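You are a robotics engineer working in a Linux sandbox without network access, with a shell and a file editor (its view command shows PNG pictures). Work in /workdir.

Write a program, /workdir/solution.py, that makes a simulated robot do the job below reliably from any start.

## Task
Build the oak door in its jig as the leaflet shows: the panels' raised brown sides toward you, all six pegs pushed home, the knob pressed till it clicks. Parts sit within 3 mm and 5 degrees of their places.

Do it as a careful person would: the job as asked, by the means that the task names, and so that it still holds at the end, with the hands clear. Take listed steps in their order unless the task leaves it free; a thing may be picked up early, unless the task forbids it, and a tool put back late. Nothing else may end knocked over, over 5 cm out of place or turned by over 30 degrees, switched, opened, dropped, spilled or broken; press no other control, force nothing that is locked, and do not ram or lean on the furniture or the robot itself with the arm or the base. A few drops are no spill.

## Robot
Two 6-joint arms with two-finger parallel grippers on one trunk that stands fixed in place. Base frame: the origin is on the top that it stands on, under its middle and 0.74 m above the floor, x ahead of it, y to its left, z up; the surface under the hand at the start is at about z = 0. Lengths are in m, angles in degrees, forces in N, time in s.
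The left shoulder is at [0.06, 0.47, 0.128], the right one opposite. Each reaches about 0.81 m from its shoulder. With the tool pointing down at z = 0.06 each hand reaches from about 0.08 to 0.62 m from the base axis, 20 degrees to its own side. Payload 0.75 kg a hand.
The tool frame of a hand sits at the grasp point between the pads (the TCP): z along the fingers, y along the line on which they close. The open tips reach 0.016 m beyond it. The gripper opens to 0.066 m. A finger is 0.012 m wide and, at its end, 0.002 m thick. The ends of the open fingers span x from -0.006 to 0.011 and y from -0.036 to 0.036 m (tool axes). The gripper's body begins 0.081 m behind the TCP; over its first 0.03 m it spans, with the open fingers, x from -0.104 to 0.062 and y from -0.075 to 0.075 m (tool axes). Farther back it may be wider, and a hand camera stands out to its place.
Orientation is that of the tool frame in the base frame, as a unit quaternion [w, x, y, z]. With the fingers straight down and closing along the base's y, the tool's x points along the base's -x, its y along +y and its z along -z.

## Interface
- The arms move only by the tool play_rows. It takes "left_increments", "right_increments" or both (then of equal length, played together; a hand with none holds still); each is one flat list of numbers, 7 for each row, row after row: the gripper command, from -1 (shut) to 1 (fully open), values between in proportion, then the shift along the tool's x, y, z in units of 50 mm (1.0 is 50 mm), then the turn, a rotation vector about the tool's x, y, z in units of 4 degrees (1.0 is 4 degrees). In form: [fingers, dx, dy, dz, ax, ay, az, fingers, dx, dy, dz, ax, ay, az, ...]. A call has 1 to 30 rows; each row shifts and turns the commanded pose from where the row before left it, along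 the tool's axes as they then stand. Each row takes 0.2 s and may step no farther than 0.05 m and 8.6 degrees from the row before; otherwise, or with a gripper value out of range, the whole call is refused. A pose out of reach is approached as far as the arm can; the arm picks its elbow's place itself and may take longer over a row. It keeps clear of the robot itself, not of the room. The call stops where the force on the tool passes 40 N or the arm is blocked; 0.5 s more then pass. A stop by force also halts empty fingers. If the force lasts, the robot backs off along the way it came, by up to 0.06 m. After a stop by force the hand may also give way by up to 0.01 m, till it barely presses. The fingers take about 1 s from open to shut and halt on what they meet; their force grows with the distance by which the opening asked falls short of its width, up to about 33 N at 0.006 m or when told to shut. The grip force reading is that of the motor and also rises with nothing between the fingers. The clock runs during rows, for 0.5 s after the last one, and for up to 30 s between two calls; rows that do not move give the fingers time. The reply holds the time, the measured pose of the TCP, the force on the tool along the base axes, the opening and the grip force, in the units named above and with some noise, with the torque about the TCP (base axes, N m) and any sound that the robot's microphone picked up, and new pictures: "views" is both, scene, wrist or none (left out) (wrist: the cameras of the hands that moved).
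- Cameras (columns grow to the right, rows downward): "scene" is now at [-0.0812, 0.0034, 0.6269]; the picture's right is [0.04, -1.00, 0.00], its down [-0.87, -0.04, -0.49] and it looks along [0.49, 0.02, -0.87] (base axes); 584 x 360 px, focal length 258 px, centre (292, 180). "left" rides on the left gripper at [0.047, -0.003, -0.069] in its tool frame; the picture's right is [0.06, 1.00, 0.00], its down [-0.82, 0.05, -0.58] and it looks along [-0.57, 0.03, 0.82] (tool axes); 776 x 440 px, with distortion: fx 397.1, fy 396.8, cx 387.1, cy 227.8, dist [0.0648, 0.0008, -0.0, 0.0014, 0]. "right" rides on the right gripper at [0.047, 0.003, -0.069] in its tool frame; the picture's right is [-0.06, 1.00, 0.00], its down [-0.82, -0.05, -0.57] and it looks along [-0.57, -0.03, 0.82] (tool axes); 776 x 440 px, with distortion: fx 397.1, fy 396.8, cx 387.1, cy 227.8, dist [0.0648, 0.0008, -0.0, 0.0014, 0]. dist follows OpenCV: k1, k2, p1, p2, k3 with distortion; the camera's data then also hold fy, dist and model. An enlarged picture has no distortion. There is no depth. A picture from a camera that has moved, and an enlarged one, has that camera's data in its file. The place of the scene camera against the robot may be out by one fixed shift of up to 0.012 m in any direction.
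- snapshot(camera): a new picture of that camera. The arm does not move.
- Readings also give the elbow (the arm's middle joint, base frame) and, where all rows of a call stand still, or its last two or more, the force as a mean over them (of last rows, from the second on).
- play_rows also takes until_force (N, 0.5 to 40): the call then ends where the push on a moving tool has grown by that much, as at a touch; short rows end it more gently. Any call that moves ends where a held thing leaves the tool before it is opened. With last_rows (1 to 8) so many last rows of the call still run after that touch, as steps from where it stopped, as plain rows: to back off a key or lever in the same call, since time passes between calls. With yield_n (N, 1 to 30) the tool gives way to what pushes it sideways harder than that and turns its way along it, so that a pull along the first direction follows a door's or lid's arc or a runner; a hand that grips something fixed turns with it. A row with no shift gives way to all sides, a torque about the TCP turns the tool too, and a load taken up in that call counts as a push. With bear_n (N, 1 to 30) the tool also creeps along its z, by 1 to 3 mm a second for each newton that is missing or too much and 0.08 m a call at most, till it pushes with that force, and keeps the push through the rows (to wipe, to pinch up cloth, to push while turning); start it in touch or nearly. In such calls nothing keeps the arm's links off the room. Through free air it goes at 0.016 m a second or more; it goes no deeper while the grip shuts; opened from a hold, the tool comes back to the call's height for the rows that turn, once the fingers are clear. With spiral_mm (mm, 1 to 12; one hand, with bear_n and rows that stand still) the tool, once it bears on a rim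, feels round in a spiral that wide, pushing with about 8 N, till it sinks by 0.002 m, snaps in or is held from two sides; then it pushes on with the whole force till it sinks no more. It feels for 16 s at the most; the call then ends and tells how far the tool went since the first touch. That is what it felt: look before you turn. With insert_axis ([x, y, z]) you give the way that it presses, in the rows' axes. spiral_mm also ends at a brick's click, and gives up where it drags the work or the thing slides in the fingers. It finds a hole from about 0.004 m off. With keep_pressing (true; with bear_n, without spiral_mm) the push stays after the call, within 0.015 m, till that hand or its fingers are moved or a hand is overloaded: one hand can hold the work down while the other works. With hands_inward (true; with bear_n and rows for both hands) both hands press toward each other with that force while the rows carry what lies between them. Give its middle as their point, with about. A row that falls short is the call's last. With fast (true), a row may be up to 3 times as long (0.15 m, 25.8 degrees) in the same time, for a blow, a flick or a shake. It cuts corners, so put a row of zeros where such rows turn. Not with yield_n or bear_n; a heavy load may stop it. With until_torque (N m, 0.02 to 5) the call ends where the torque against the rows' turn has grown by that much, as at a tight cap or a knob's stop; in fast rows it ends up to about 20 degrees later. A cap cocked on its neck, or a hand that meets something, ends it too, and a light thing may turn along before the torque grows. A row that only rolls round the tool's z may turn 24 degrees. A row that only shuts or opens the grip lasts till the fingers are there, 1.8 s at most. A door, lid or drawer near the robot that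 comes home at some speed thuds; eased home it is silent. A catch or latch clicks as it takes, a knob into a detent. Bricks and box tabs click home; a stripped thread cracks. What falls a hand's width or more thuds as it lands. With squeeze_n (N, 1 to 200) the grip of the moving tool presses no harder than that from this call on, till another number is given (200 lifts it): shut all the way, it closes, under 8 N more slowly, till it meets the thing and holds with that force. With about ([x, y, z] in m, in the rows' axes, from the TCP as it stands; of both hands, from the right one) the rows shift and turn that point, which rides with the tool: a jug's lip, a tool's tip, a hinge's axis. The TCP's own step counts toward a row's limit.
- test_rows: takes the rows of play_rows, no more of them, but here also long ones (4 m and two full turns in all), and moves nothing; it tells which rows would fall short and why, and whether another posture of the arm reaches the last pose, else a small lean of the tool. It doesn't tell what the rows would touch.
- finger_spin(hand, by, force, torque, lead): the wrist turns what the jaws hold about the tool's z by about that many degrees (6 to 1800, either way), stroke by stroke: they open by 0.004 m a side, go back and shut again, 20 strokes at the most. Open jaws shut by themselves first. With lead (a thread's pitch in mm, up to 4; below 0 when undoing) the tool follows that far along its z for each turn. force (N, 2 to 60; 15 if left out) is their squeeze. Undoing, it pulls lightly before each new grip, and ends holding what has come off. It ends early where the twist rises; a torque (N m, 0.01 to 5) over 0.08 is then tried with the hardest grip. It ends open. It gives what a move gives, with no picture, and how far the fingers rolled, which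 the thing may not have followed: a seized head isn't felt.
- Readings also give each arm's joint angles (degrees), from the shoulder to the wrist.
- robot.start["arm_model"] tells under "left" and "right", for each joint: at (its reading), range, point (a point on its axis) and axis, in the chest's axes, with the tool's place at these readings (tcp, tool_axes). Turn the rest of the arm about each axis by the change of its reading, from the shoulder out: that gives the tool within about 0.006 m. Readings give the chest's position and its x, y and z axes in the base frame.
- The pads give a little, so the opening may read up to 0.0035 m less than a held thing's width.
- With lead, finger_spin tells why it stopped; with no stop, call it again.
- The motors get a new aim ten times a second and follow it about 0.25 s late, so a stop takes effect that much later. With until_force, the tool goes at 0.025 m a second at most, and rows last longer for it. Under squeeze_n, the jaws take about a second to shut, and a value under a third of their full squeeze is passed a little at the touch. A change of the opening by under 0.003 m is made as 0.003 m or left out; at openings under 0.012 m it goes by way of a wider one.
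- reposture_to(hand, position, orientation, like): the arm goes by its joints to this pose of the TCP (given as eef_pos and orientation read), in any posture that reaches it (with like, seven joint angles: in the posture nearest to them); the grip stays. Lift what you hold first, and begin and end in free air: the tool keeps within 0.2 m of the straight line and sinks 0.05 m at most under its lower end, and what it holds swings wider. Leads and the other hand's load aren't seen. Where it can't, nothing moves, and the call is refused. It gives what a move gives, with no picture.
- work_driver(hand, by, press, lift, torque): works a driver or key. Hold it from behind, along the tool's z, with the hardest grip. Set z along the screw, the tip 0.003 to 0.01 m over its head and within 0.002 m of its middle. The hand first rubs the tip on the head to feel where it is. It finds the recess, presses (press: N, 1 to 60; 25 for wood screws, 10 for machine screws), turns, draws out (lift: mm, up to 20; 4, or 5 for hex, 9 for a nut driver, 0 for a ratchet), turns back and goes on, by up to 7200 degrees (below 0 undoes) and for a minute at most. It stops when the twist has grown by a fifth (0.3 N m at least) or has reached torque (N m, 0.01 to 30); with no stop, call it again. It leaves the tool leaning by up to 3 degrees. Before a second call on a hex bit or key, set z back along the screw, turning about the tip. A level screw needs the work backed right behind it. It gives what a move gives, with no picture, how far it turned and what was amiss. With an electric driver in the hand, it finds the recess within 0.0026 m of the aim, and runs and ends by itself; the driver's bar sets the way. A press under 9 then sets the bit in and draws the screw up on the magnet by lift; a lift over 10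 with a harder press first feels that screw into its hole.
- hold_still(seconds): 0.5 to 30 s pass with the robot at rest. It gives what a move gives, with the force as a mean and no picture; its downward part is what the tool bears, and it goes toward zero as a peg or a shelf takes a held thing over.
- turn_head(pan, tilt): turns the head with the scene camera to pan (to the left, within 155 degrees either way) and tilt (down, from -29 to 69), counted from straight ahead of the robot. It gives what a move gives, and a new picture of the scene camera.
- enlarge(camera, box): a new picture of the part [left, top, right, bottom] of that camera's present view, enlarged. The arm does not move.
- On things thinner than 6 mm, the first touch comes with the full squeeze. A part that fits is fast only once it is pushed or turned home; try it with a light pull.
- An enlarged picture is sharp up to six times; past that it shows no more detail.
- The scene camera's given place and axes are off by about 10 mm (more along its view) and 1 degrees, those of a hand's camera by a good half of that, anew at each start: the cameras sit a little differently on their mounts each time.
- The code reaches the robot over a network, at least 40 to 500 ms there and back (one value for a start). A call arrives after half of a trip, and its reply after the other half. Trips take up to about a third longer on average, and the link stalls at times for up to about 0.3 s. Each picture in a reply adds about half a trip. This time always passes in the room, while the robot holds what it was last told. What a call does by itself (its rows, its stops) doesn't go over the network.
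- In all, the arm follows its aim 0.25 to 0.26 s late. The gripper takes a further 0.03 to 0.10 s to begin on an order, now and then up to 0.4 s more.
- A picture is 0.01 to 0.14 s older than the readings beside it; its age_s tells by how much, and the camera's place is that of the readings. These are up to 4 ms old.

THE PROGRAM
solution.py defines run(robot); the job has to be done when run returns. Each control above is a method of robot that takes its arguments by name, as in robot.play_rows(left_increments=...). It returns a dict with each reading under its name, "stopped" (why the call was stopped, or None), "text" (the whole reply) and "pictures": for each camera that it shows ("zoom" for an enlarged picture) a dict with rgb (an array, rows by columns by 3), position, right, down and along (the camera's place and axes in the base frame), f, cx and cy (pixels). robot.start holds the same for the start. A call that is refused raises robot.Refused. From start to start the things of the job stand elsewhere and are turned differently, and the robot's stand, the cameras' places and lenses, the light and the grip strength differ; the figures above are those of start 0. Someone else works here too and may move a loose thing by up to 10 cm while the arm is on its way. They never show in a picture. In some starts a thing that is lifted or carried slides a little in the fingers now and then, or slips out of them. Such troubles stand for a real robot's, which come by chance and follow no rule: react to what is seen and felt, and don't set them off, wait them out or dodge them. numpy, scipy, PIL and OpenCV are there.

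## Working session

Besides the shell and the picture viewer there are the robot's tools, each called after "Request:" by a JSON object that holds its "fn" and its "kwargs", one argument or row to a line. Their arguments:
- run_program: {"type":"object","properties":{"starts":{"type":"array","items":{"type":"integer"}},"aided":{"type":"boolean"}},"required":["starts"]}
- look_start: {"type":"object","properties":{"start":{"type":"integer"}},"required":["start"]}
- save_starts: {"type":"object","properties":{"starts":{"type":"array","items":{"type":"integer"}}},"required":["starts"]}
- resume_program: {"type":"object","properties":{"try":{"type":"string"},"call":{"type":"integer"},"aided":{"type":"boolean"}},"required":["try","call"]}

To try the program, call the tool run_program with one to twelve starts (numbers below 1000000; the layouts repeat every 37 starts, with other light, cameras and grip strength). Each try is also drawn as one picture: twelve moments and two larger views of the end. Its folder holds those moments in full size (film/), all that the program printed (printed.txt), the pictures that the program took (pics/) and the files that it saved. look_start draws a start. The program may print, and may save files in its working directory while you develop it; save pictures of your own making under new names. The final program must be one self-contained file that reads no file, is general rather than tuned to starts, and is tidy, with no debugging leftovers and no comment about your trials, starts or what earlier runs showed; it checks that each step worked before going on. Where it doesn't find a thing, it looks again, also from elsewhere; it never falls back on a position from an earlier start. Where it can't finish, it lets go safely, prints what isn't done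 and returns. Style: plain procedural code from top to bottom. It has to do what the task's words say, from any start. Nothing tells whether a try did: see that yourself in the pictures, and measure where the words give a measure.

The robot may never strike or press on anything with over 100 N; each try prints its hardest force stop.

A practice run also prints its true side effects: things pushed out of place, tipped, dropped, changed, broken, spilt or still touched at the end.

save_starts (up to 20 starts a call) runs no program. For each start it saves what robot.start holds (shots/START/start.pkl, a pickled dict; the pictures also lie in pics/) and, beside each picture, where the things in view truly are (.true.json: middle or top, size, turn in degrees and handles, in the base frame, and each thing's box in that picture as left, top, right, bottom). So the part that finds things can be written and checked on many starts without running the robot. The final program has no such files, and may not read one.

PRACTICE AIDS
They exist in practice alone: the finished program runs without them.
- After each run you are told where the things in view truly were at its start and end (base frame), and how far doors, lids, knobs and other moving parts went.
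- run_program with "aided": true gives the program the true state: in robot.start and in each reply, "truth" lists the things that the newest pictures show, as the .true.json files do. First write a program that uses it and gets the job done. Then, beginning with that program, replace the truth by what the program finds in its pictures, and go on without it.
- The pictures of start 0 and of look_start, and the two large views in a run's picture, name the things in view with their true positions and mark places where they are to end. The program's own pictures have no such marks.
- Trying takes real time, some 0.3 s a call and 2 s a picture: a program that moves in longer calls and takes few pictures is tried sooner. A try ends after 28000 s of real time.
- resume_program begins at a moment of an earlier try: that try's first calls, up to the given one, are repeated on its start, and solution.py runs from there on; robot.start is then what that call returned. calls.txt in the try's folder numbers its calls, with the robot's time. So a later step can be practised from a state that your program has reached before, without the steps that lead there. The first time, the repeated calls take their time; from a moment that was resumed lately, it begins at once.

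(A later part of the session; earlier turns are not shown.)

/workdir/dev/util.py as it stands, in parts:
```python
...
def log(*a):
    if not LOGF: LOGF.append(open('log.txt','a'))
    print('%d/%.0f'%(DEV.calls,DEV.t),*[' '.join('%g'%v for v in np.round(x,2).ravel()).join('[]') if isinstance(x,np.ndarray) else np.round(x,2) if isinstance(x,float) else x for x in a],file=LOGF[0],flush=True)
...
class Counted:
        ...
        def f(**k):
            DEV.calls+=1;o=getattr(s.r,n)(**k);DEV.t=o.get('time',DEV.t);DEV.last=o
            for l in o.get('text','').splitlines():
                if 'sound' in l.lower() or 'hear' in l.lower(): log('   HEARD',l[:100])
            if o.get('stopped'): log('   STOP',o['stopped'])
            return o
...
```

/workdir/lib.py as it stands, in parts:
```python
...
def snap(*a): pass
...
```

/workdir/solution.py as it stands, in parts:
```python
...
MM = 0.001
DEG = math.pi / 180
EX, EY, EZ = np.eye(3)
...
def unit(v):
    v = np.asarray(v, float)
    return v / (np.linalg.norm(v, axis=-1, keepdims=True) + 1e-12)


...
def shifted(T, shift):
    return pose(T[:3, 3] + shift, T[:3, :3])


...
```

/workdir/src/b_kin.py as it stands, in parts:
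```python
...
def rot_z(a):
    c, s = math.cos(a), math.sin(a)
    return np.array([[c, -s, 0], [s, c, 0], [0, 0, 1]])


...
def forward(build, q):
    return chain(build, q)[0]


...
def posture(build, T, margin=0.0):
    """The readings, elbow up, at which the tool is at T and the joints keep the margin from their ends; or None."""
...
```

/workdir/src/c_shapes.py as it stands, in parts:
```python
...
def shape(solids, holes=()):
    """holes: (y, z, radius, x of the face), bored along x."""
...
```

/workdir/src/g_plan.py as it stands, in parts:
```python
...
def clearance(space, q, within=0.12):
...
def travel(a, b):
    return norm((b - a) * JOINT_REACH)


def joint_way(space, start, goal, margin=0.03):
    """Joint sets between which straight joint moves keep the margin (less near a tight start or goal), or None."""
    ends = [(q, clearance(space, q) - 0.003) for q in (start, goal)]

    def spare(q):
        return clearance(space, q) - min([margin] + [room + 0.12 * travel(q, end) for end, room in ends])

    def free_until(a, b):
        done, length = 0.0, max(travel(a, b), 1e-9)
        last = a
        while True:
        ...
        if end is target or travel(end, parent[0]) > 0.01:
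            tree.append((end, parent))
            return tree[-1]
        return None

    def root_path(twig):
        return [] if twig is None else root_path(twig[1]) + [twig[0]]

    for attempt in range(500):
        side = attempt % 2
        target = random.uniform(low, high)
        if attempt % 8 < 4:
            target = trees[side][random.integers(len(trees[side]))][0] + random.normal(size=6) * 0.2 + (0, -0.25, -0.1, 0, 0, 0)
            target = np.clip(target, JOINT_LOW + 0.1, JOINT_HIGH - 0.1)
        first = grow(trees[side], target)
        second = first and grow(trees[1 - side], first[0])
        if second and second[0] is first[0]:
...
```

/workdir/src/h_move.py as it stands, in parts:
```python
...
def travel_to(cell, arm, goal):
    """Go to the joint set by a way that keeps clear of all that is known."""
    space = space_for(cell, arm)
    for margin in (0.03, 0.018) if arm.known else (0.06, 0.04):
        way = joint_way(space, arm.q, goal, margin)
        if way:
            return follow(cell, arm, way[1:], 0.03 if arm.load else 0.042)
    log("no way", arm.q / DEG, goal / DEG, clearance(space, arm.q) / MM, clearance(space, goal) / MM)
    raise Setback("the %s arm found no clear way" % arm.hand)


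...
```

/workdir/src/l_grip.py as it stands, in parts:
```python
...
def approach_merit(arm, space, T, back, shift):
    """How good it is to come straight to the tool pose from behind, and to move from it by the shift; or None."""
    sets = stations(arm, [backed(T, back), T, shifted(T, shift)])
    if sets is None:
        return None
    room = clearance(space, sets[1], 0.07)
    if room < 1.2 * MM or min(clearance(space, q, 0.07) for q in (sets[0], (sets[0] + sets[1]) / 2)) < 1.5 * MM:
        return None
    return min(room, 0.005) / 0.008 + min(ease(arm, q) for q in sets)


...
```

```bash
cd /workdir && python3 - <<'E'
s=open('/workdir/src/l_grip.py').read()
s=s.replace("for q in (sets[0], (sets[0] + sets[1]) / 2)) < 1.5 * MM","for q in (sets[0], sets[2], (sets[0] + sets[1]) / 2, (sets[1] + sets[2]) / 2)) < 1.5 * MM")
open('/workdir/src/l_grip.py','w').write(s)
s=open('/workdir/src/g_plan.py').read()
s=s.replace('''def joint_way(space, start, goal, margin=0.03):
    """Joint sets between which straight joint moves keep the margin (less near a tight start or goal), or None."""
''','''def way_clear(space, q, margin):
    """Joint sets that lead from a tight place toward the clear, by small shifts of the tool."""
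    way, room = [q], clearance(space, q)
    while room < margin and len(way) < 14:
        T = forward(space.build, way[-1])
        steps = [posture(space.build, shifted(T, 0.008 * unit(d)))
                 for d in [EZ, -T[:3, 2]] + [EZ * up + rot_z(a * DEG) @ EX for up in (0.3, 1.5) for a in range(0, 360, 45)]]
        rooms = [-1 if q is None or travel(q, way[-1]) > 0.04 else clearance(space, q) - 0.0007 * (k > 0) for k, q in enumerate(steps)]
        if max(rooms) < room - 0.0003:
            break
        way.append(steps[int(np.argmax(rooms))])
        room = max(room, max(rooms))
    return way


def clear_way(space, start, goal, margin):
    """A way that first leaves a tight start, and comes to a tight goal from the clear; or None."""
    way = joint_way(space, start, goal, margin, 0)
    if way is None:
        first, last = way_clear(space, start, margin), way_clear(space, goal, margin)
        way = joint_way(space, first[-1], last[-1], margin, 500)
        return way and first[:-1] + way + last[-2::-1]
    return way


def joint_way(space, start, goal, margin, effort):
    """Joint sets between which straight joint moves keep the margin (less near a tight start or goal), or None."""
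''').replace("for attempt in range(500):","for attempt in range(effort):")
open('/workdir/src/g_plan.py','w').write(s)
s=open('/workdir/src/h_move.py').read()
s=s.replace("way = joint_way(space, arm.q, goal, margin)","way = clear_way(space, arm.q, goal, margin)")
open('/workdir/src/h_move.py','w').write(s)
E
python3 build.py dev/util.py dev/exp1.py && ./py 560 dev/mock1.py 24 | head -1; grep "PLAN\|Setb\|Error\|line\|no way" /tmp/m/log.txt | cut -c1-150 | head -30
```

```text
24 396 903 98
43/94 PLAN plain stile left jig False 3.25 grip 0 [0 0 5] tool z [0 -0.17 -0.98]
76/143 PLAN rail 1 right mortise -1 False 4.2 grip 1 [0 0 -45] tool z [0.87 0 -0.5]
108/197 PLAN rail 2 right mortise 0 False 4.06 grip 1 [0 0 -45] tool z [0.87 0 -0.5]
139/255 PLAN rail 3 right table False 2.88 grip 1 [0 0 15] tool z [-0 0 -1]
163/300 PLAN rail 3 left mortise 1 False 4.14 grip 1 [0 0 45] tool z [0.87 0 -0.5]
194/352 PLAN panel 1 right bay False 2.29 grip 0 [-1.5 -27 35] tool z [-0 0.64 -0.77]
227/418 PLAN panel 2 right bay False 3.25 grip 0 [-1.5 0 35] tool z [-0 0.53 -0.85]
259/475 PLAN knob stile left top False 3.25 grip 0 [0 0 5] tool z [0 -0.5 -0.87]
291/524 PLAN peg 1 left hole False 2.65 grip 1 [-10 0 0] tool z [0.76 -0.46 -0.46]
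322/582 PLAN peg 2 left hole False 2.84 grip 1 [-10 0 0] tool z [0.76 -0.66 -0]
356/643 PLAN peg 3 left hole False 2.61 grip 1 [-10 0 0] tool z [0.66 0 -0.75]
388/698 PLAN peg 4 left hole False 2.65 grip 1 [-10 0 0] tool z [0.29 -0.25 -0.92]
420/756 PLAN peg 5 left hole False 2.79 grip 1 [-10 0 0] tool z [0.66 0 -0.75]
446/800 PLAN peg 6 left hole False 3.0 grip 1 [-10 0 0] tool z [0.29 0 -0.96]
475/851 PLAN knob left hole False 2.45 grip 1 [-19 0 0] tool z [0.66 -0.75 -0]
```

Request:
{"fn": "run_program", "kwargs": {
  "starts": [24,14,16,18],
  "aided": true
}}

```text
start 24: the program ran to its end; ended at 721 s after 323 calls; force stops 0; side effects: door panel2 is still touched; picture: runs/012_start24/film.png
truly, at the start (base frame, m): plain door stile middle [0.45, 0.17, 0.031], turned -90.0 degrees; knob stile middle [0.51, 0.17, 0.031], turned -90.0 degrees; end rail middle [0.194, -0.085, 0.01], turned 23.0 degrees; double-grooved rail middle [0.187, -0.257, 0.01], turned -29.0 degrees; end rail middle [0.487, -0.264, 0.01], turned 44.0 degrees; raised door panel middle [0.358, -0.35, 0.08], turned -90.0 degrees; raised door panel middle [0.433, -0.35, 0.08], turned -90.0 degrees; walnut peg middle [0.277, 0.248, 0.03], turned -90.0 degrees; walnut peg middle [0.277, 0.292, 0.03], turned -90.0 degrees; walnut peg middle [0.277, 0.338, 0.03], turned -90.0 degrees; walnut peg middle [0.277, 0.383, 0.03], turned -90.0 degrees; walnut peg middle [0.367, 0.247, 0.03], turned -90.0 degrees; walnut peg middle [0.367, 0.293, 0.03], turned -90.0 degrees; door knob middle [0.356, 0.383, 0.029], turned -90.0 degrees; door leaflet middle [0.68, -0.079, 0.133], turned -90.0 degrees
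truly, at the end (base frame, m): plain door stile middle [0.35, -0.021, 0.035], turned -90.0 degrees; knob stile middle [0.51, 0.17, 0.031], turned -90.0 degrees; end rail middle [0.35, 0.137, 0.12], turned -90.0 degrees; double-grooved rail middle [0.35, -0.02, 0.12], turned 91.0 degrees; end rail middle [0.35, -0.178, 0.12], turned 90.0 degrees; raised door panel middle [0.267, -0.089, 0.035], turned -73.0 degrees; raised door panel middle [0.349, -0.1, 0.252], turned -90.0 degrees; walnut peg middle [0.277, 0.248, 0.03], turned -90.0 degrees; walnut peg middle [0.277, 0.292, 0.03], turned -90.0 degrees; walnut peg middle [0.277, 0.338, 0.03], turned -90.0 degrees; walnut peg middle [0.277, 0.383, 0.03], turned -90.0 degrees; walnut peg middle [0.367, 0.247, 0.03], turned -90.0 degrees; walnut peg middle [0.367, 0.293, 0.03], turned -90.0 degrees; door knob middle [0.356, 0.383, 0.029], turned -90.0 degrees; door leaflet middle [0.68, -0.079, 0.133], turned -90.0 degrees

start 14: the program ran to its end; ended at 357 s after 163 calls; force stops 0; side effects: none; picture: runs/012_start14/film.png
truly, at the start (base frame, m): plain door stile middle [0.45, 0.02, 0.031], turned -90.0 degrees; knob stile middle [0.51, 0.02, 0.031], turned -90.0 degrees; end rail middle [0.142, -0.144, 0.01], turned -124.0 degrees; double-grooved rail middle [0.483, -0.296, 0.01], turned 3.0 degrees; end rail middle [0.557, -0.547, 0.01], turned 45.0 degrees; raised door panel middle [0.358, -0.5, 0.08], turned -90.0 degrees; raised door panel middle [0.433, -0.5, 0.08], turned -90.0 degrees; walnut peg middle [0.277, 0.098, 0.03], turned -90.0 degrees; walnut peg middle [0.277, 0.143, 0.03], turned -90.0 degrees; walnut peg middle [0.277, 0.188, 0.03], turned -90.0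 degrees; walnut peg middle [0.277, 0.233, 0.03], turned -90.0 degrees; walnut peg middle [0.367, 0.098, 0.03], turned -90.0 degrees; walnut peg middle [0.367, 0.143, 0.03], turned -90.0 degrees; door knob middle [0.356, 0.233, 0.029], turned -90.0 degrees; door leaflet middle [0.662, -0.198, 0.133], turned -86.0 degrees
truly, at the end (base frame, m): plain door stile middle [0.35, -0.169, 0.035], turned -90.0 degrees; knob stile middle [0.51, 0.02, 0.031], turned -90.0 degrees; end rail middle [0.145, -0.147, 0.01], turned -124.0 degrees; double-grooved rail middle [0.35, -0.012, 0.12], turned 90.0 degrees; end rail middle [0.351, -0.327, 0.12], turned 90.0 degrees; raised door panel middle [0.358, -0.5, 0.08], turned -90.0 degrees; raised door panel middle [0.433, -0.5, 0.08], turned -90.0 degrees; walnut peg middle [0.277, 0.098, 0.03], turned -90.0 degrees; walnut peg middle [0.277, 0.143, 0.03], turned -90.0 degrees; walnut peg middle [0.277, 0.188, 0.03], turned -90.0 degrees; walnut peg middle [0.277, 0.233, 0.03], turned -90.0 degrees; walnut peg middle [0.367, 0.098, 0.03], turned -90.0 degrees; walnut peg middle [0.367, 0.143, 0.03], turned -90.0 degrees; door knob middle [0.356, 0.233, 0.029], turned -90.0 degrees

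start 16: the program ran to its end; ended at 317 s after 149 calls; force stops 0; side effects: none; picture: runs/012_start16/film.png
truly, at the start (base frame, m): plain door stile middle [0.45, 0.32, 0.031], turned -90.0 degrees; knob stile middle [0.51, 0.32, 0.031], turned -90.0 degrees; end rail middle [0.488, 0.013, 0.01], turned 42.0 degrees; double-grooved rail middle [0.135, -0.198, 0.01], turned 163.0 degrees; end rail middle [0.131, 0.181, 0.01], turned -163.0 degrees; raised door panel middle [0.358, -0.2, 0.08], turned -90.0 degrees; raised door panel middle [0.433, -0.2, 0.08], turned -90.0 degrees; walnut peg middle [0.277, 0.398, 0.03], turned -90.0 degrees; walnut peg middle [0.277, 0.442, 0.03], turned -90.0 degrees; walnut peg middle [0.277, 0.488, 0.03], turned -90.0 degrees; walnut peg middle [0.277, 0.533, 0.03], turned -90.0 degrees; walnut peg middle [0.367, 0.397, 0.03], turned -90.0 degrees; walnut peg middle [0.367, 0.443, 0.03], turned -90.0 degrees; door knob middle [0.356, 0.533, 0.029], turned -90.0 degrees
truly, at the end (base frame, m): plain door stile middle [0.35, 0.129, 0.035], turned -90.0 degrees; knob stile middle [0.51, 0.32, 0.031], turned -90.0 degrees; end rail middle [0.488, 0.013, 0.01], turned 42.0 degrees; double-grooved rail middle [0.346, 0.221, 0.08], turned -12.0 degrees; end rail middle [0.349, -0.028, 0.12], turned 90.0 degrees; raised door panel middle [0.358, -0.2, 0.08], turned -90.0 degrees; raised door panel middle [0.433, -0.2, 0.08], turned -90.0 degrees; walnut peg middle [0.277, 0.398, 0.03], turned -90.0 degrees; walnut peg middle [0.277, 0.442, 0.03], turned -90.0 degrees; walnut peg middle [0.277, 0.488, 0.03], turned -90.0 degrees; walnut peg middle [0.277, 0.533, 0.03], turned -90.0 degrees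; walnut peg middle [0.367, 0.397, 0.03], turned -90.0 degrees; walnut peg middle [0.367, 0.443, 0.03], turned -90.0 degrees; door knob middle [0.356, 0.533, 0.029], turned -90.0 degrees

start 18: the program ran to its end; ended at 678 s after 300 calls; force stops 0; side effects: door panel1 is still touched; picture: runs/012_start18/film.png
truly, at the start (base frame, m): plain door stile middle [0.4, 0.17, 0.031], turned -90.0 degrees; knob stile middle [0.46, 0.17, 0.031], turned -90.0 degrees; end rail middle [0.454, -0.207, 0.01], turned -171.0 degrees; double-grooved rail middle [0.07, -0.267, 0.01], turned 14.0 degrees; end rail middle [0.433, -0.436, 0.01], turned 136.0 degrees; raised door panel middle [0.308, -0.35, 0.08], turned -90.0 degrees; raised door panel middle [0.383, -0.35, 0.08], turned -90.0 degrees; walnut peg middle [0.227, 0.248, 0.03], turned -90.0 degrees; walnut peg middle [0.227, 0.292, 0.03], turned -90.0 degrees; walnut peg middle [0.227, 0.338, 0.03], turned -90.0 degrees; walnut peg middle [0.227, 0.383, 0.03], turned -90.0 degrees; walnut peg middle [0.317, 0.247, 0.03], turned -90.0 degrees; walnut peg middle [0.317, 0.293, 0.03], turned -90.0 degrees; door knob middle [0.306, 0.383, 0.029], turned -90.0 degrees; door leaflet middle [0.616, -0.084, 0.133], turned -87.0 degrees
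truly, at the end (base frame, m): plain door stile middle [0.3, -0.021, 0.035], turned -90.0 degrees; knob stile middle [0.46, 0.17, 0.031], turned -90.0 degrees; end rail middle [0.3, -0.178, 0.12], turned 90.0 degrees; double-grooved rail middle [0.3, -0.023, 0.12], turned 89.0 degrees; end rail middle [0.3, 0.137, 0.12], turned -89.0 degrees; raised door panel middle [0.298, 0.054, 0.253], turned -89.0 degrees; raised door panel middle [0.383, -0.35, 0.08], turned -90.0 degrees; walnut peg middle [0.227, 0.248, 0.03], turned -90.0 degrees; walnut peg middle [0.227, 0.292, 0.03], turned -90.0 degrees; walnut peg middle [0.227, 0.338, 0.03], turned -90.0 degrees; walnut peg middle [0.227, 0.383, 0.03], turned -90.0 degrees; walnut peg middle [0.317, 0.247, 0.03], turned -90.0 degrees; walnut peg middle [0.317, 0.293, 0.03], turned -90.0 degrees; door knob middle [0.306, 0.383, 0.029], turned -90.0 degrees; door leaflet middle [0.616, -0.084, 0.133], turned -87.0 degrees
```

```bash
cd /workdir; sed -n '/PLAN plain/,$p' runs/012_start24/log.txt | cut -c1-130 | awk 'NR<=66'
```

```text
49/153 PLAN plain stile left jig False 3.25 grip 0 [0 0 5] tool z [-0 -0.17 -0.98]
51/163   refit plain stile 0.83 327 [1 -0.3 -0.2 -0.1 -0.3 0.2]
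54/167   refit plain stile 0.82 276 [0 -0 -0.1 0.1 0 -0]
57/171   refit plain stile 0.81 280 [-0.2 0.6 -0.2 0.2 0 0]
57/171   at grip [0.1 0.8 -0.6 0.2 -0.1 0]
59/175   shut 18.9
61/177   load plain stile 0.82 279 [-0.5 -0.3 -0.3 -0.2 0.2 -0.1] sd [0.1 0.1 0.2 0.4 0.3 0.1]
63/183   load plain stile 0.74 280 [-0 0.1 0 -0.2 -0 -0] sd [0.3 0.2 0.2 0.5 0.8 0.1]
65/186   load plain stile 0.76 279 [0 -0 -0 0 0 0] sd [0.2 0.2 0.2 0.4 0.4 0.1]
70/195  enter 0 miss [-0.09 0.39 -1.51] gone 7.3 now [0.4 0.4 -7.3 0 0 0] F [-2.8 4.5 -3]
71/198  press [0.4 0.6 5.6 -0.2 -0 -0.1] F [-0.6 2.5 -0.2]
72/200  press [-0.4 0.4 3.5 -0 0 -0.1] F [-5.8 7.1 -3.3]
73/202  pressed [-0.3 0 0.5 -0.3 0 -0.1] F [-4 5.7 -2.5] 
75/203   load plain stile 0.81 280 [-0.2 -0 -0 0.3 -0.2 -0] sd [0.3 0.2 0.2 0.4 0.7 0.1]
75/203  in [-0 -0.6 0.1 -0.1 -0.3 -0]
78/208   refit plain stile 0.84 321 [0 -0.4 0.5 0.2 0.1 -0]
80/217 PLAN rail 1 right mortise 0 False 3.87 grip 1 [0 0 15] tool z [0.97 -0 -0.26]
82/224   refit rail 1 0.88 106 [-0.2 0.4 -0.2 0.2 0.3 -0.1]
84/227   refit rail 1 0.86 132 [-0.1 0.2 -0.1 0 0.1 -0]
86/230   refit rail 1 0.88 145 [-0.1 0.3 0 -0.1 0.1 0]
86/230   at grip [1.5 -0.3 -0.9 -0.2 0 -0.2]
88/234   shut 44.4
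90/238   load rail 1 0.81 145 [-0.5 -0.1 0.4 0 0 0.4] sd [0.1 0 0.6 0.1 0.2 0.7]
93/248   load rail 1 0.84 146 [0.3 -0.1 -0.1 0.3 -0 -0] sd [0.1 0 0.6 0.1 0.2 0.5]
93/248   wrist [-0.1 0.2 0.2 -0 -0 0]
95/250   load rail 1 0.92 146 [-0.2 0.2 0.1 -0 0 0] sd [0.1 0 0.5 0.1 0.2 0.4]
95/250   wrist [0 0.1 0.1 -0 -0 0]
100/260  enter 0 miss [0.22 -0.23 0.02] gone 8.03 now [0.5 -0.7 -8 -0.1 -0.2 0] F [0.8 -1 -1.2]
101/263  press [-0.1 0.5 2.8 0.3 -0.4 0.1] F [0.6 1.8 0.1]
102/265  pressed [0.1 0.2 1.4 0.3 -0.4 0.1] F [-0.5 -2.5 1.9] 
104/266   load rail 1 0.91 85 [-0 0.1 -0 -0 0.1 0] sd [0.1 0.1 2 0.1 0.3 1.6]
104/266   wrist [0.3 0.1 -0.1 -0 -0 0]
104/266  in [-0.5 -0.9 0.4 0.2 -0.4 -0.1]
107/271   refit rail 1 0.95 57 [0 -0.6 0 0 0.1 0]
109/282 PLAN rail 2 right mortise -1 False 3.78 grip 1 [0 0 0] tool z [0.87 -0 -0.5]
112/291   refit rail 2 0.91 96 [-0.2 0.4 -0.7 0.3 0.4 0]
116/297   refit rail 2 0.93 98 [0.1 0.2 -0.1 -0.1 -0 0]
120/303   refit rail 2 0.95 111 [-0.1 0.4 0.2 -0 -0.1 0]
120/303   at grip [0.9 -0.3 -0.6 -0.3 -0.3 0.3]
122/306   shut 44.4
124/309   load rail 2 0.96 112 [0.2 -0.5 0.5 0 -0 -0.3] sd [0.1 0.1 1 0.1 0.1 0.6]
127/322   load rail 2 0.85 112 [0.1 0 0.1 -0 -0 0] sd [0.1 0.1 1.1 0.1 0.2 0.9]
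127/322   wrist [0.3 0.2 0.1 -0 0 0]
129/325   load rail 2 0.91 112 [-0 0.2 -0.3 -0.1 0 0.1] sd [0.1 0.1 0.7 0.1 0.1 0.5]
129/325   wrist [0.3 0.1 -0 -0 0 0]
134/335  enter 0 miss [-0.1 0.79 -0.39] gone 7.64 now [0.5 0.7 -7.6 0.2 -0.2 0.3] F [1.6 -0.4 -0.9]
135/338  press [0.5 0.6 1.5 0.3 -0.2 0.2] F [1 -0.3 -0.9]
136/340  pressed [0.1 0.8 0.1 0.1 -0.3 0.3] F [0.5 -0.5 0.5] 
138/342   load rail 2 0.96 83 [-0.1 0.1 -0.2 -0.1 0.5 0.1] sd [0.1 0.2 2 0.1 0.2 1.5]
138/342   wrist [0.3 0.3 -0.2 -0.1 0 -0]
138/342  in [-0.9 -0.4 -0.5 0.1 -0.8 -0]
141/346   refit rail 2 0.97 58 [0.3 -0.3 -0 -0 0.1 -0]
143/356 PLAN rail 3 left mortise 1 False 4.2 grip 1 [0 0 45] tool z [0.87 -0 -0.5]
146/366   refit rail 3 0.83 102 [-0.3 0.8 -0.5 -0.1 -0.2 -0.1]
150/373   refit rail 3 0.81 123 [-0.3 0.2 0.1 -0 -0.1 -0]
154/379   refit rail 3 0.86 123 [0.1 -0.2 0.1 0.1 0.1 0]
154/379   at grip [0.6 -0.1 0.3 0.6 0.1 0]
156/383   shut 44.4
158/385   load rail 3 0.81 122 [-0.1 0 -0.4 0.1 0.2 0.2] sd [0.1 0.1 0.5 0.2 0.2 0.4]
161/395   load rail 3 0.87 122 [0.1 -0 0 -0.1 -0.1 0] sd [0.1 0.1 0.6 0.2 0.2 0.5]
161/395   wrist [0.2 -0.1 0.2 0 0.1 0]
163/398   load rail 3 0.89 122 [-0.1 0 -0.1 -0.1 0.1 0] sd [0.1 0.1 0.5 0.2 0.2 0.4]
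163/398   wrist [0.1 -0 0.2 -0 0 0]
167/406  enter 0 miss [-0.19 -0.41 -0.14] gone 9.58 now [0.2 -0.2 -9.6 0.3 -0.1 -0] F [-0.3 0.4 -1.1]
168/409  press [2.7 0.6 14.1 -0.4 -1.5 0.1] F [-3.1 9 13.4]
169/412  pressed [2.6 0.9 13.9 -0.6 -1.8 0.2] F [-5.8 7.6 15.2] 
```

```bash
cd /workdir && sed -n '/PLAN plain/,$p' runs/012_start24/log.txt | cut -c1-130 | awk 'NR>66' | grep -v "wrist\|refit" | head -62
```

```text
171/413   load rail 3 0.64 105 [1.3 1 2.9 0.6 -4.4 1] sd [0.2 0.1 0.7 0.2 0.3 0.8]
171/413  in [5.6 -1 13.9 0.6 2.6 0.1]
176/429 PLAN panel 1 right bay False 2.2 grip 0 [-1.5 -27 35] tool z [0 0.53 -0.85]
183/441   at grip [-0 1.4 0.7 0.7 0.1 0.1]
185/445   shut 13.8
187/449   load panel 1 0.75 176 [1.5 -2.2 1.4 1.9 -0.6 0.7] sd [0.2 0.8 0.6 1 0.2 0.1]
190/460   load panel 1 0.82 195 [-1.8 -2.5 2.7 2.3 0.6 1.7] sd [0.2 0.9 0.5 0.9 0.2 0.2]
192/464   load panel 1 0.81 192 [-0 -0.4 -0.1 0.5 -1.1 1.1] sd [0.1 0.6 0.4 0.7 0.1 0.1]
197/476  enter 0 miss [-1.63 0.53 1.31] gone 4.19 now [-1.7 1.3 -4.2 0.8 0.1 0] F [-4.4 -0.9 -0.9]
199/478   load panel 1 0.6 194 [-0.2 0.1 1 0.1 0.3 -0.1] sd [0.2 0.6 0.5 0.8 0.2 0.2]
204/488  enter 1 miss [-0.64 -0.1 -1.66] gone 5.44 now [-1.3 0.4 -5.4 0.4 -0.1 0.4] F [-7.3 -2.7 -4.9]
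206/490   load panel 1 0.61 151 [0.7 0.3 0.1 0.2 -0.2 0] sd [0.2 0.6 0.5 0.7 0.2 0.2]
211/501  enter 2 miss [0.05 0.3 -0.98] gone 5.2 now [-1.2 0.8 -5.2 0.5 -0.2 0.4] F [-3.7 2.6 0.5]
213/503   load panel 1 0.56 196 [0.2 0.3 0.3 -0.7 1 1.1] sd [0.2 0.6 0.4 0.7 0.2 0.2]
218/515  enter 3 miss [-0.05 0.51 -0.74] gone 6.08 now [-0.6 0.3 -6.1 0.2 -0.2 0.3] F [-6.4 -3.1 -5.2]
219/520  press [-2.8 0.8 130.4 3.2 -1.7 0.5] F [-7.4 -1.5 5.9]
220/522  press [-4.4 2.4 129.4 3.1 -1.6 0.2] F [-8.1 -2 4.3]
221/525  press [-4.6 3.8 128.7 3.4 -1.6 0.5] F [-3.9 3.5 11.1]
222/527  press [-5.4 4.1 128.4 3.4 -1.5 0.5] F [-4.8 2.8 11.6]
223/530  press [-5.5 4.4 128.3 3.5 -1.5 0.5] F [-2.3 6.4 15.1]
226/547  pressed [1 8.4 47.9 5 -3.9 1.1] F [-4.3 0.6 19.2] 
228/548   load panel 1 0.26 158 [0.6 0.2 1 1 -2 -1.8] sd [0.6 1.3 1.1 1.7 0.5 0.3]
228/548  in [1.5 7.1 48.5 4.9 -4.7 1.7]
232/560 PLAN panel 2 right bay False 3.25 grip 0 [-1.5 0 35] tool z [0 0.53 -0.85]
242/577   at grip [0.7 1.5 0.4 0.3 -0.1 0.2]
244/581   shut 13.8
246/584   load panel 2 0.35 240 [-1.8 0 2.7 -1.9 0.8 -0.9] sd [0.2 1.8 0.4 1.2 0.2 0.2]
249/593   load panel 2 0.65 198 [-0.1 -1.6 0.2 0.6 0.6 0.6] sd [0.2 2 0.2 0.9 0.1 0.1]
251/596   load panel 2 0.64 197 [0.2 -0.3 -0.3 0.2 0.2 0.3] sd [0.1 0.8 0.2 0.7 0.1 0.1]
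256/606  enter 0 miss [0.59 -0.22 -0.17] gone 2.21 now [0.9 -0.2 -2.2 0.8 -0.7 -0.3] F [0.5 1 4.1]
258/608   load panel 2 0.65 196 [0.2 0 -0.3 0.2 -0 -0] sd [0.1 0.8 0.2 0.8 0.1 0.1]
263/618  enter 1 miss [-0.99 -0.26 -1.08] gone 1.89 now [0.7 0.5 -1.9 0.7 -0.8 -0.1] F [1.1 0.2 3.8]
265/620   load panel 2 0.65 198 [0 0 -0.1 0.1 -0.1 -0] sd [0.1 0.8 0.2 0.7 0.1 0.1]
270/630  enter 2 miss [0.69 -0.39 -0.97] gone 2.18 now [1.1 -0.3 -2.2 0.9 -0.6 -0.2] F [-0.5 -0.7 1.3]
272/632   load panel 2 0.69 198 [0.2 -0 -0.2 0 -0.4 0] sd [0.1 0.8 0.2 0.7 0.1 0.1]
277/642  enter 3 miss [1.08 -0.22 -0.84] gone 2.0 now [-0.1 0.3 -2 0.8 -0.7 0.1] F [1.9 0.8 5.8]
279/644   load panel 2 0.7 198 [0.1 0 -0.2 -0 0 0] sd [0.1 0.8 0.2 0.7 0.1 0.1]
284/654  enter 4 miss [0.11 0.07 -1.25] gone 2.2 now [-0.1 -0.4 -2.2 0.8 -0.5 -0.1] F [0.5 -0.5 3.3]
286/656   load panel 2 0.69 199 [0 0.1 -0.1 0 -0.3 0] sd [0.1 0.8 0.2 0.7 0.1 0.1]
290/665  enter 5 miss [-0.24 0.06 -0.22] gone 2.28 now [-0 -0.4 -2.3 0.6 -0.5 0.1] F [1.3 -0.1 3.4]
292/666   load panel 2 0.7 199 [0.1 0.1 -0.2 -0 -0.1 0] sd [0.1 0.8 0.2 0.7 0.1 0.1]
297/676  enter 6 miss [-0.36 -0.71 -0.4] gone 2.22 now [-0.3 -0.3 -2.2 0.9 -0.8 -0.1] F [-0.8 0.9 1.6]
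299/678   load panel 2 0.69 200 [0.1 0.1 -0.2 0 -0.3 0] sd [0.1 0.8 0.2 0.7 0.1 0.1]
304/688  enter 7 miss [-0.68 0.16 -1.51] gone 2.18 now [-0.8 0.5 -2.2 0.6 -0.7 -0] F [-2.2 -1.2 -1.8]
306/690   load panel 2 0.7 200 [0.1 0 -0.2 0 -0.1 -0] sd [0.1 0.8 0.2 0.7 0.1 0.1]
311/700  enter 8 miss [0.1 0.17 0.07] gone 2.26 now [-0.4 0.3 -2.3 0.8 -0.4 0.2] F [-0.7 0.3 1.1]
313/702   load panel 2 0.7 199 [0.1 0 -0.2 -0.1 -0.3 -0] sd [0.1 0.8 0.2 0.7 0.1 0.1]
316/709  enter 9 miss [0.24 0.17 0.25] gone 2.12 now [0.3 1.8 -2.1 1.1 -0.6 0.1] F [4.1 2.1 10]
318/711   load panel 2 0.69 200 [0.1 0.1 -0.2 0 -0.4 0] sd [0.1 0.8 0.2 0.7 0.1 0.1]
323/721  enter 10 miss [1.22 -0.47 -0.33] gone 2.26 now [0 0.6 -2.3 0.8 -0.7 0.1] F [-1.3 -0.8 1.6]
323/721 Traceback (most recent call last):
  File "solution.py", line 2143, in run
    steps(cell)
    ~~~~~^^^^^^
  File "solution.py", line 2133, in steps
    if not p.done: seat_part(cell,p,[seat_of([L@pose((0,y,.085))],-EZ,.133,'bay')],cell.rails,0.4*MM,2*MM);checkpoint(cell,'panel'
                   ~~~~~~~~~^^^^^^^^^^^^^^^^^^^^^^^^^^^^^^^^^^^^^^^^^^^^^^^^^^^^^^^^^^^^^^^^^^^^^^^^^^^^^^
  File "solution.py", line 2047, in seat_part
    enter(cell, arm, seat, P, mates, near)
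    ~~~~~^^^^^^^^^^^^^^^^^^^^^^^^^^^^^^^^^
  File "solution.py", line 1971, in enter
    raise Setback("the %s won't enter its place" % part.name)
```

```bash
cd /workdir && cat > dev/snaps.py <<'E'
import sys,glob,cv2,numpy as np
d=sys.argv[1];fs=sorted(glob.glob(f'/workdir/runs/{d}/snap*.jpg'));ns=np.array([int(f[-8:-4]) for f in fs])
ims=[cv2.imread(fs[np.abs(ns-int(a)).argmin()]) for a in sys.argv[2:]]
c=2 if len(ims)<=4 else 3;w=776 if c==2 else 520
ims=[cv2.resize(i,(w,w*440//776),interpolation=cv2.INTER_AREA) for i in ims];ims+=[ims[0]*0]*(-len(ims)%c)
cv2.imwrite('/workdir/v/a.png',np.vstack([np.hstack(ims[i:i+c]) for i in range(0,len(ims),c)]))
E
./py dev/snaps.py 012_start24 65 95 163 171 186 192 198 204 215
```

```text
(no output)
```

View /workdir/v/a.png

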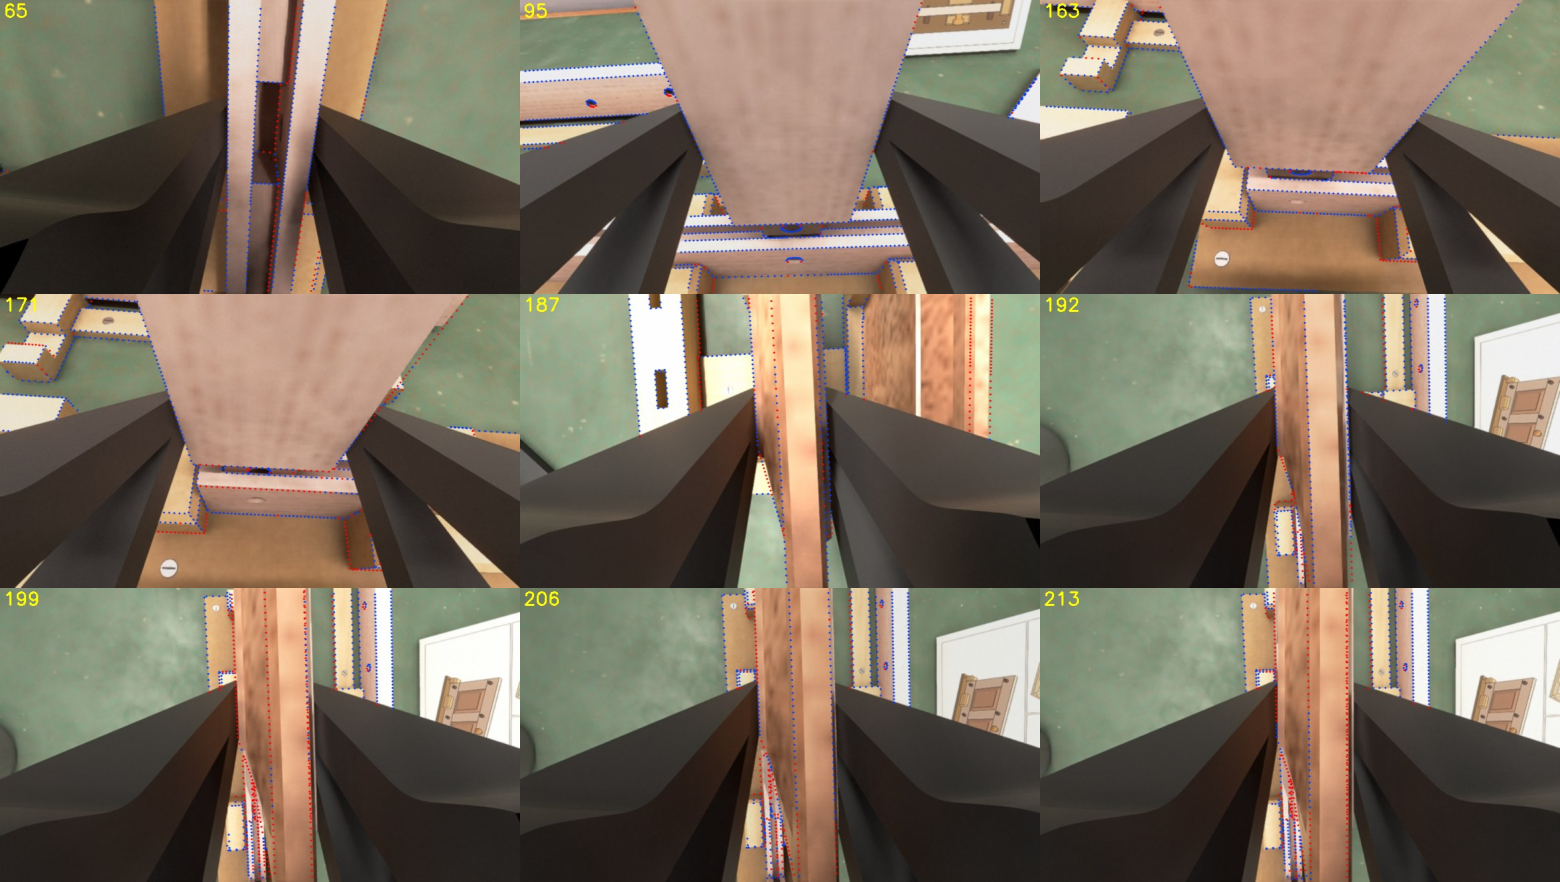

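```bash
cd /workdir && for n in 14 16 18; do echo == $n; grep "seek\|groov\|PLAN\|enter\|pressed\| in \|Setback:\|STOP\|HEARD" runs/012_start$n/log.txt | cut -c1-112 | head -24; done
```

```text
== 14
44/107 seek rail 1 [488 656 12] [529 651 18] (np.float32(0.09), 158, 3)
44/107 seek rail 1 [496 -280 12] [491 -272 10] (np.float32(0.89), 366, 4)
44/107 seek rail 2 [488 656 12] [529 651 18] (np.float32(0.09), 158, 3)
44/107 seek rail 2 [560 -504 12] [574 -519 9] (np.float32(0.92), 513, 4)
44/107 seek rail 3 [488 656 12] [529 651 18] (np.float32(0.09), 158, 3)
44/107 seek rail 3 [184 -152 12] [145 -131 10] (np.float32(0.95), 370, 4)
44/107 grooves [-0 -0 -0 -1 0.02 0.12] (np.float64(1.1333333333333333), ((1,), (-1,), (-1, 1)))
46/127 grooves [0.97 -0 -0 -1 0.02 0.12] (np.float64(2.1), ((-1,), (-1,), (-1, 1)))
47/132 grooves [0.97 -0 -0 -1 0.02 0.12] (np.float64(2.1), ((-1,), (-1,), (-1, 1)))
47/132 grooves [0.97 -0 -0 -1 0.02 0.12] (np.float64(2.1), ((-1,), (-1,), (-1, 1)))
47/132 grooves [0.97 -0 -0 -1 0.02 0.12] (np.float64(2.1), ((-1,), (-1,), (-1, 1)))
47/132 grooves [0.97 -0 -0 -1 0.02 0.12] (np.float64(2.1), ((-1,), (-1,), (-1, 1)))
47/132 grooves [0.97 -0 -0 -1 0.02 0.12] (np.float64(2.1), ((-1,), (-1,), (-1, 1)))
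47/132 grooves [0.97 -0 -0 -1 0.02 0.12] (np.float64(2.1), ((-1,), (-1,), (-1, 1)))
47/132 PLAN plain stile right jig False 3.25 grip 0 [0 0 5] tool z [-0.02 0.5 -0.87]
72/176  enter 0 miss [-0.06 0.46 -1.09] gone 9.96 now [-0.5 -0.2 -10 -0.3 -0 0.1] F [0.2 -0.7 -1.5]
75/183  pressed [-0.4 0.5 0.4 0.2 -0.1 -0] F [-4.9 -4.3 4] 
77/184  in [0.2 -0.3 0.5 -0 -0.1 0]
81/193 PLAN rail 1 right mortise 1 False 4.3 grip 1 [0 0 -45] tool z [0.87 0.03 -0.5]
104/233  enter 0 miss [-0.43 0.54 0.41] gone 5.83 now [-0 -0 -5.8 0 -0.3 -0.2] F [-2 -2 2]
106/238  pressed [2.8 -0.6 15 0.6 -1.9 -0.1] F [-1 -6.7 10.3] 
108/239  in [8.5 1.6 15.6 -0.3 5.6 0.1]
113/256 PLAN rail 2 right mortise -1 False 3.64 grip 1 [0 0 45] tool z [0.87 0.03 -0.5]
138/306  enter 0 miss [-0.48 0.67 -0.47] gone 9.41 now [-0.1 -0.3 -9.4 -0.3 0.1 -0] F [-0.5 2.2 -3.5]
== 16
42/98 seek rail 1 [120 184 12] [124 167 10] (np.float32(0.9), 337, 4)
42/98 seek rail 2 [128 -216 12] [130 -212 9] (np.float32(0.89), 304, 4)
42/98 seek rail 3 [448 40 12] [481 1 10] (np.float32(0.94), 367, 4)
42/98 grooves [-0 -0.56 1 -0 -0.67 0.15] (np.float64(2.3709643605870023), ((-1,), (-1, 1), (1,)))
45/121 grooves [0.97 -0.56 1 0.17 -0.67 0.15] (np.float64(3.5042976939203356), ((-1,), (-1, 1), (1,)))
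47/132 PLAN plain stile left jig False 3.25 grip 0 [0 0 5] tool z [-0 0.34 -0.94]
70/167  enter 0 miss [-0.61 0.61 -2.59] gone 8.86 now [0.8 0.4 -8.9 0 -0 -0.1] F [-1.6 3.9 -4]
73/173  pressed [0.8 0 0.3 -0.1 -0.3 -0] F [0.1 -1.1 2.9] 
75/174  in [-0.3 -0.3 0.6 -0.1 -0.2 -0]
80/186 PLAN rail 1 left mortise -1 False 4.12 grip 1 [0 0 -30] tool z [0.97 0 -0.26]
102/225  enter 0 miss [0.71 0.47 0.21] gone 4.7 now [0.4 -0.1 -4.7 -0.1 -0.3 0.1] F [1.1 -2.1 1.3]
109/235  enter 1 miss [-0.52 -0.03 -0.53] gone 6.0 now [1.2 0.5 -6 -0.2 -0.1 0.1] F [1.8 -4.9 -0.5]
111/239  pressed [1 0.2 1.2 0.1 -0.3 0.1] F [0.1 1.4 -0.2] 
113/241  in [-0.5 -0.8 0.1 0.1 -0.5 0.2]
118/256 PLAN rail 2 left mortise 0 False 3.73 grip 1 [0 0 -15] tool z [0.71 0 -0.71]
140/297  enter 0 miss [0.06 0.49 -0.4] gone 7.37 now [1.1 -1.4 -7.4 -0.1 -0.2 -0.1] F [3 -4.8 0.7]
142/303  pressed [4.8 -2.5 18.5 -1.7 -2.3 -0.5] F [0.2 1.7 16.3] 
144/304  in [5.2 -3.8 18.2 -0.8 3.3 -0.7]
  File "solution.py", line 2143, in run
  File "solution.py", line 2130, in steps
  File "solution.py", line 2044, in seat_part
  File "solution.py", line 2040, in get_hold
<run_path>.Setback: no hand can bring the rail 3 to its place
== 18
45/119 seek rail 1 [440 -176 12] [455 -204 9] (np.float32(0.93), 327, 4)
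45/119 seek rail 2 [72 -272 12] [70 -259 10] (np.float32(0.84), 366, 4)
45/119 seek rail 3 [392 -472 12] [431 -432 10] (np.float32(0.94), 285, 4)
45/119 grooves [-0 1 0.33 -0 0.03 -0] (np.float64(1.3666666666666667), ((1,), (-1, 1), (-1,)))
48/143 grooves [-0 1 0.33 0.97 0.03 -0] (np.float64(2.333333333333333), ((1,), (-1, 1), (-1,)))
51/156 grooves [-0 1 0.33 0.97 0.03 -0.26] (np.float64(2.5933333333333333), ((1,), (-1, 1), (-1,)))
54/164 grooves [-0 1 0.33 0.97 0.03 -0.26] (np.float64(2.5933333333333333), ((1,), (-1, 1), (-1,)))
56/166 grooves [-0 1 0.33 0.97 0.03 -0.26] (np.float64(2.5933333333333333), ((1,), (-1, 1), (-1,)))
58/169 grooves [-0 1 0.33 0.97 0.03 -0.26] (np.float64(2.5933333333333333), ((1,), (-1, 1), (-1,)))
60/171 grooves [-0 1 0.33 0.97 0.03 -0.26] (np.float64(2.5933333333333333), ((1,), (-1, 1), (-1,)))
62/174 grooves [-0 1 0.33 0.97 0.03 -0.26] (np.float64(2.5933333333333333), ((1,), (-1, 1), (-1,)))
65/181 PLAN plain stile left jig False 3.25 grip 0 [0 0 5] tool z [0 -0 -1]
84/217  enter 0 miss [-0.05 0.31 -0.98] gone 9.12 now [-0.1 -0 -9.1 0.1 -0.1 -0.1] F [0.5 -1.1 -2.3]
87/223  pressed [0 -0.5 -0.1 -0.1 -0 0.1] F [-2.1 4.1 -0.7] 
89/224  in [-0.2 0.4 -0 0.1 -0.1 -0]
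94/238 PLAN rail 1 right mortise -1 False 4.09 grip 1 [0 0 -45] tool z [0.87 -0.01 -0.5]
115/284  enter 0 miss [-0.32 -0.28 0.17] gone 9.6 now [-0.2 -0.5 -9.6 -0.2 -0.3 0] F [0.5 -2.2 -1.1]
117/290  pressed [0.3 0.4 -0.4 -0.1 -0.4 0.2] F [-0.9 -0.2 2.8] 
119/291  in [0.3 0.9 -0.5 -0.1 -0.3 -0.1]
124/307 PLAN rail 2 right mortise 0 False 4.06 grip 1 [0 0 0] tool z [1 -0.01 0]
146/354  enter 0 miss [0.43 -0.43 -0.13] gone 7.22 now [-0.7 0.3 -7.2 0.2 -0.2 -0.1] F [0.6 1.3 -0.1]
148/359  pressed [0.3 -0.3 0.2 0.1 -0 -0.2] F [-0.4 -2.1 -0.3] 
150/361  in [0.4 0.2 0.2 0 -0.1 -0.2]
155/376 PLAN rail 3 right table False 2.77 grip 1 [0 0 0] tool z [0.37 -0.34 -0.87]
```

```bash
cd /workdir && ls runs/012_start24/film | tail -4; grep groov runs/012_start24/log.txt | tail -1; ./py - <<'E'
import cv2,glob,numpy as np
a=cv2.imread('runs/012_start24/film.png');print(a.shape)
h=a.shape[0]
b=a[int(h*0.6):]
s=[cv2.imread('runs/012_start24/snap%04d.jpg'%n) for n in (163,251)]
b=cv2.resize(b,(1552,b.shape[0]*1552//b.shape[1]))
cv2.imwrite('v/a.png',np.vstack([b,np.hstack(s)]))
E
```

```text
08_393s.png
09_485s.png
10_606s.png
11_721s.png
49/153 grooves [0.97 1 -0.02 -0.5 -0.53 1] (np.float64(3.986666666666667), ((-1, 1), (-1,), (1,)))
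(1000, 1280, 3)
```

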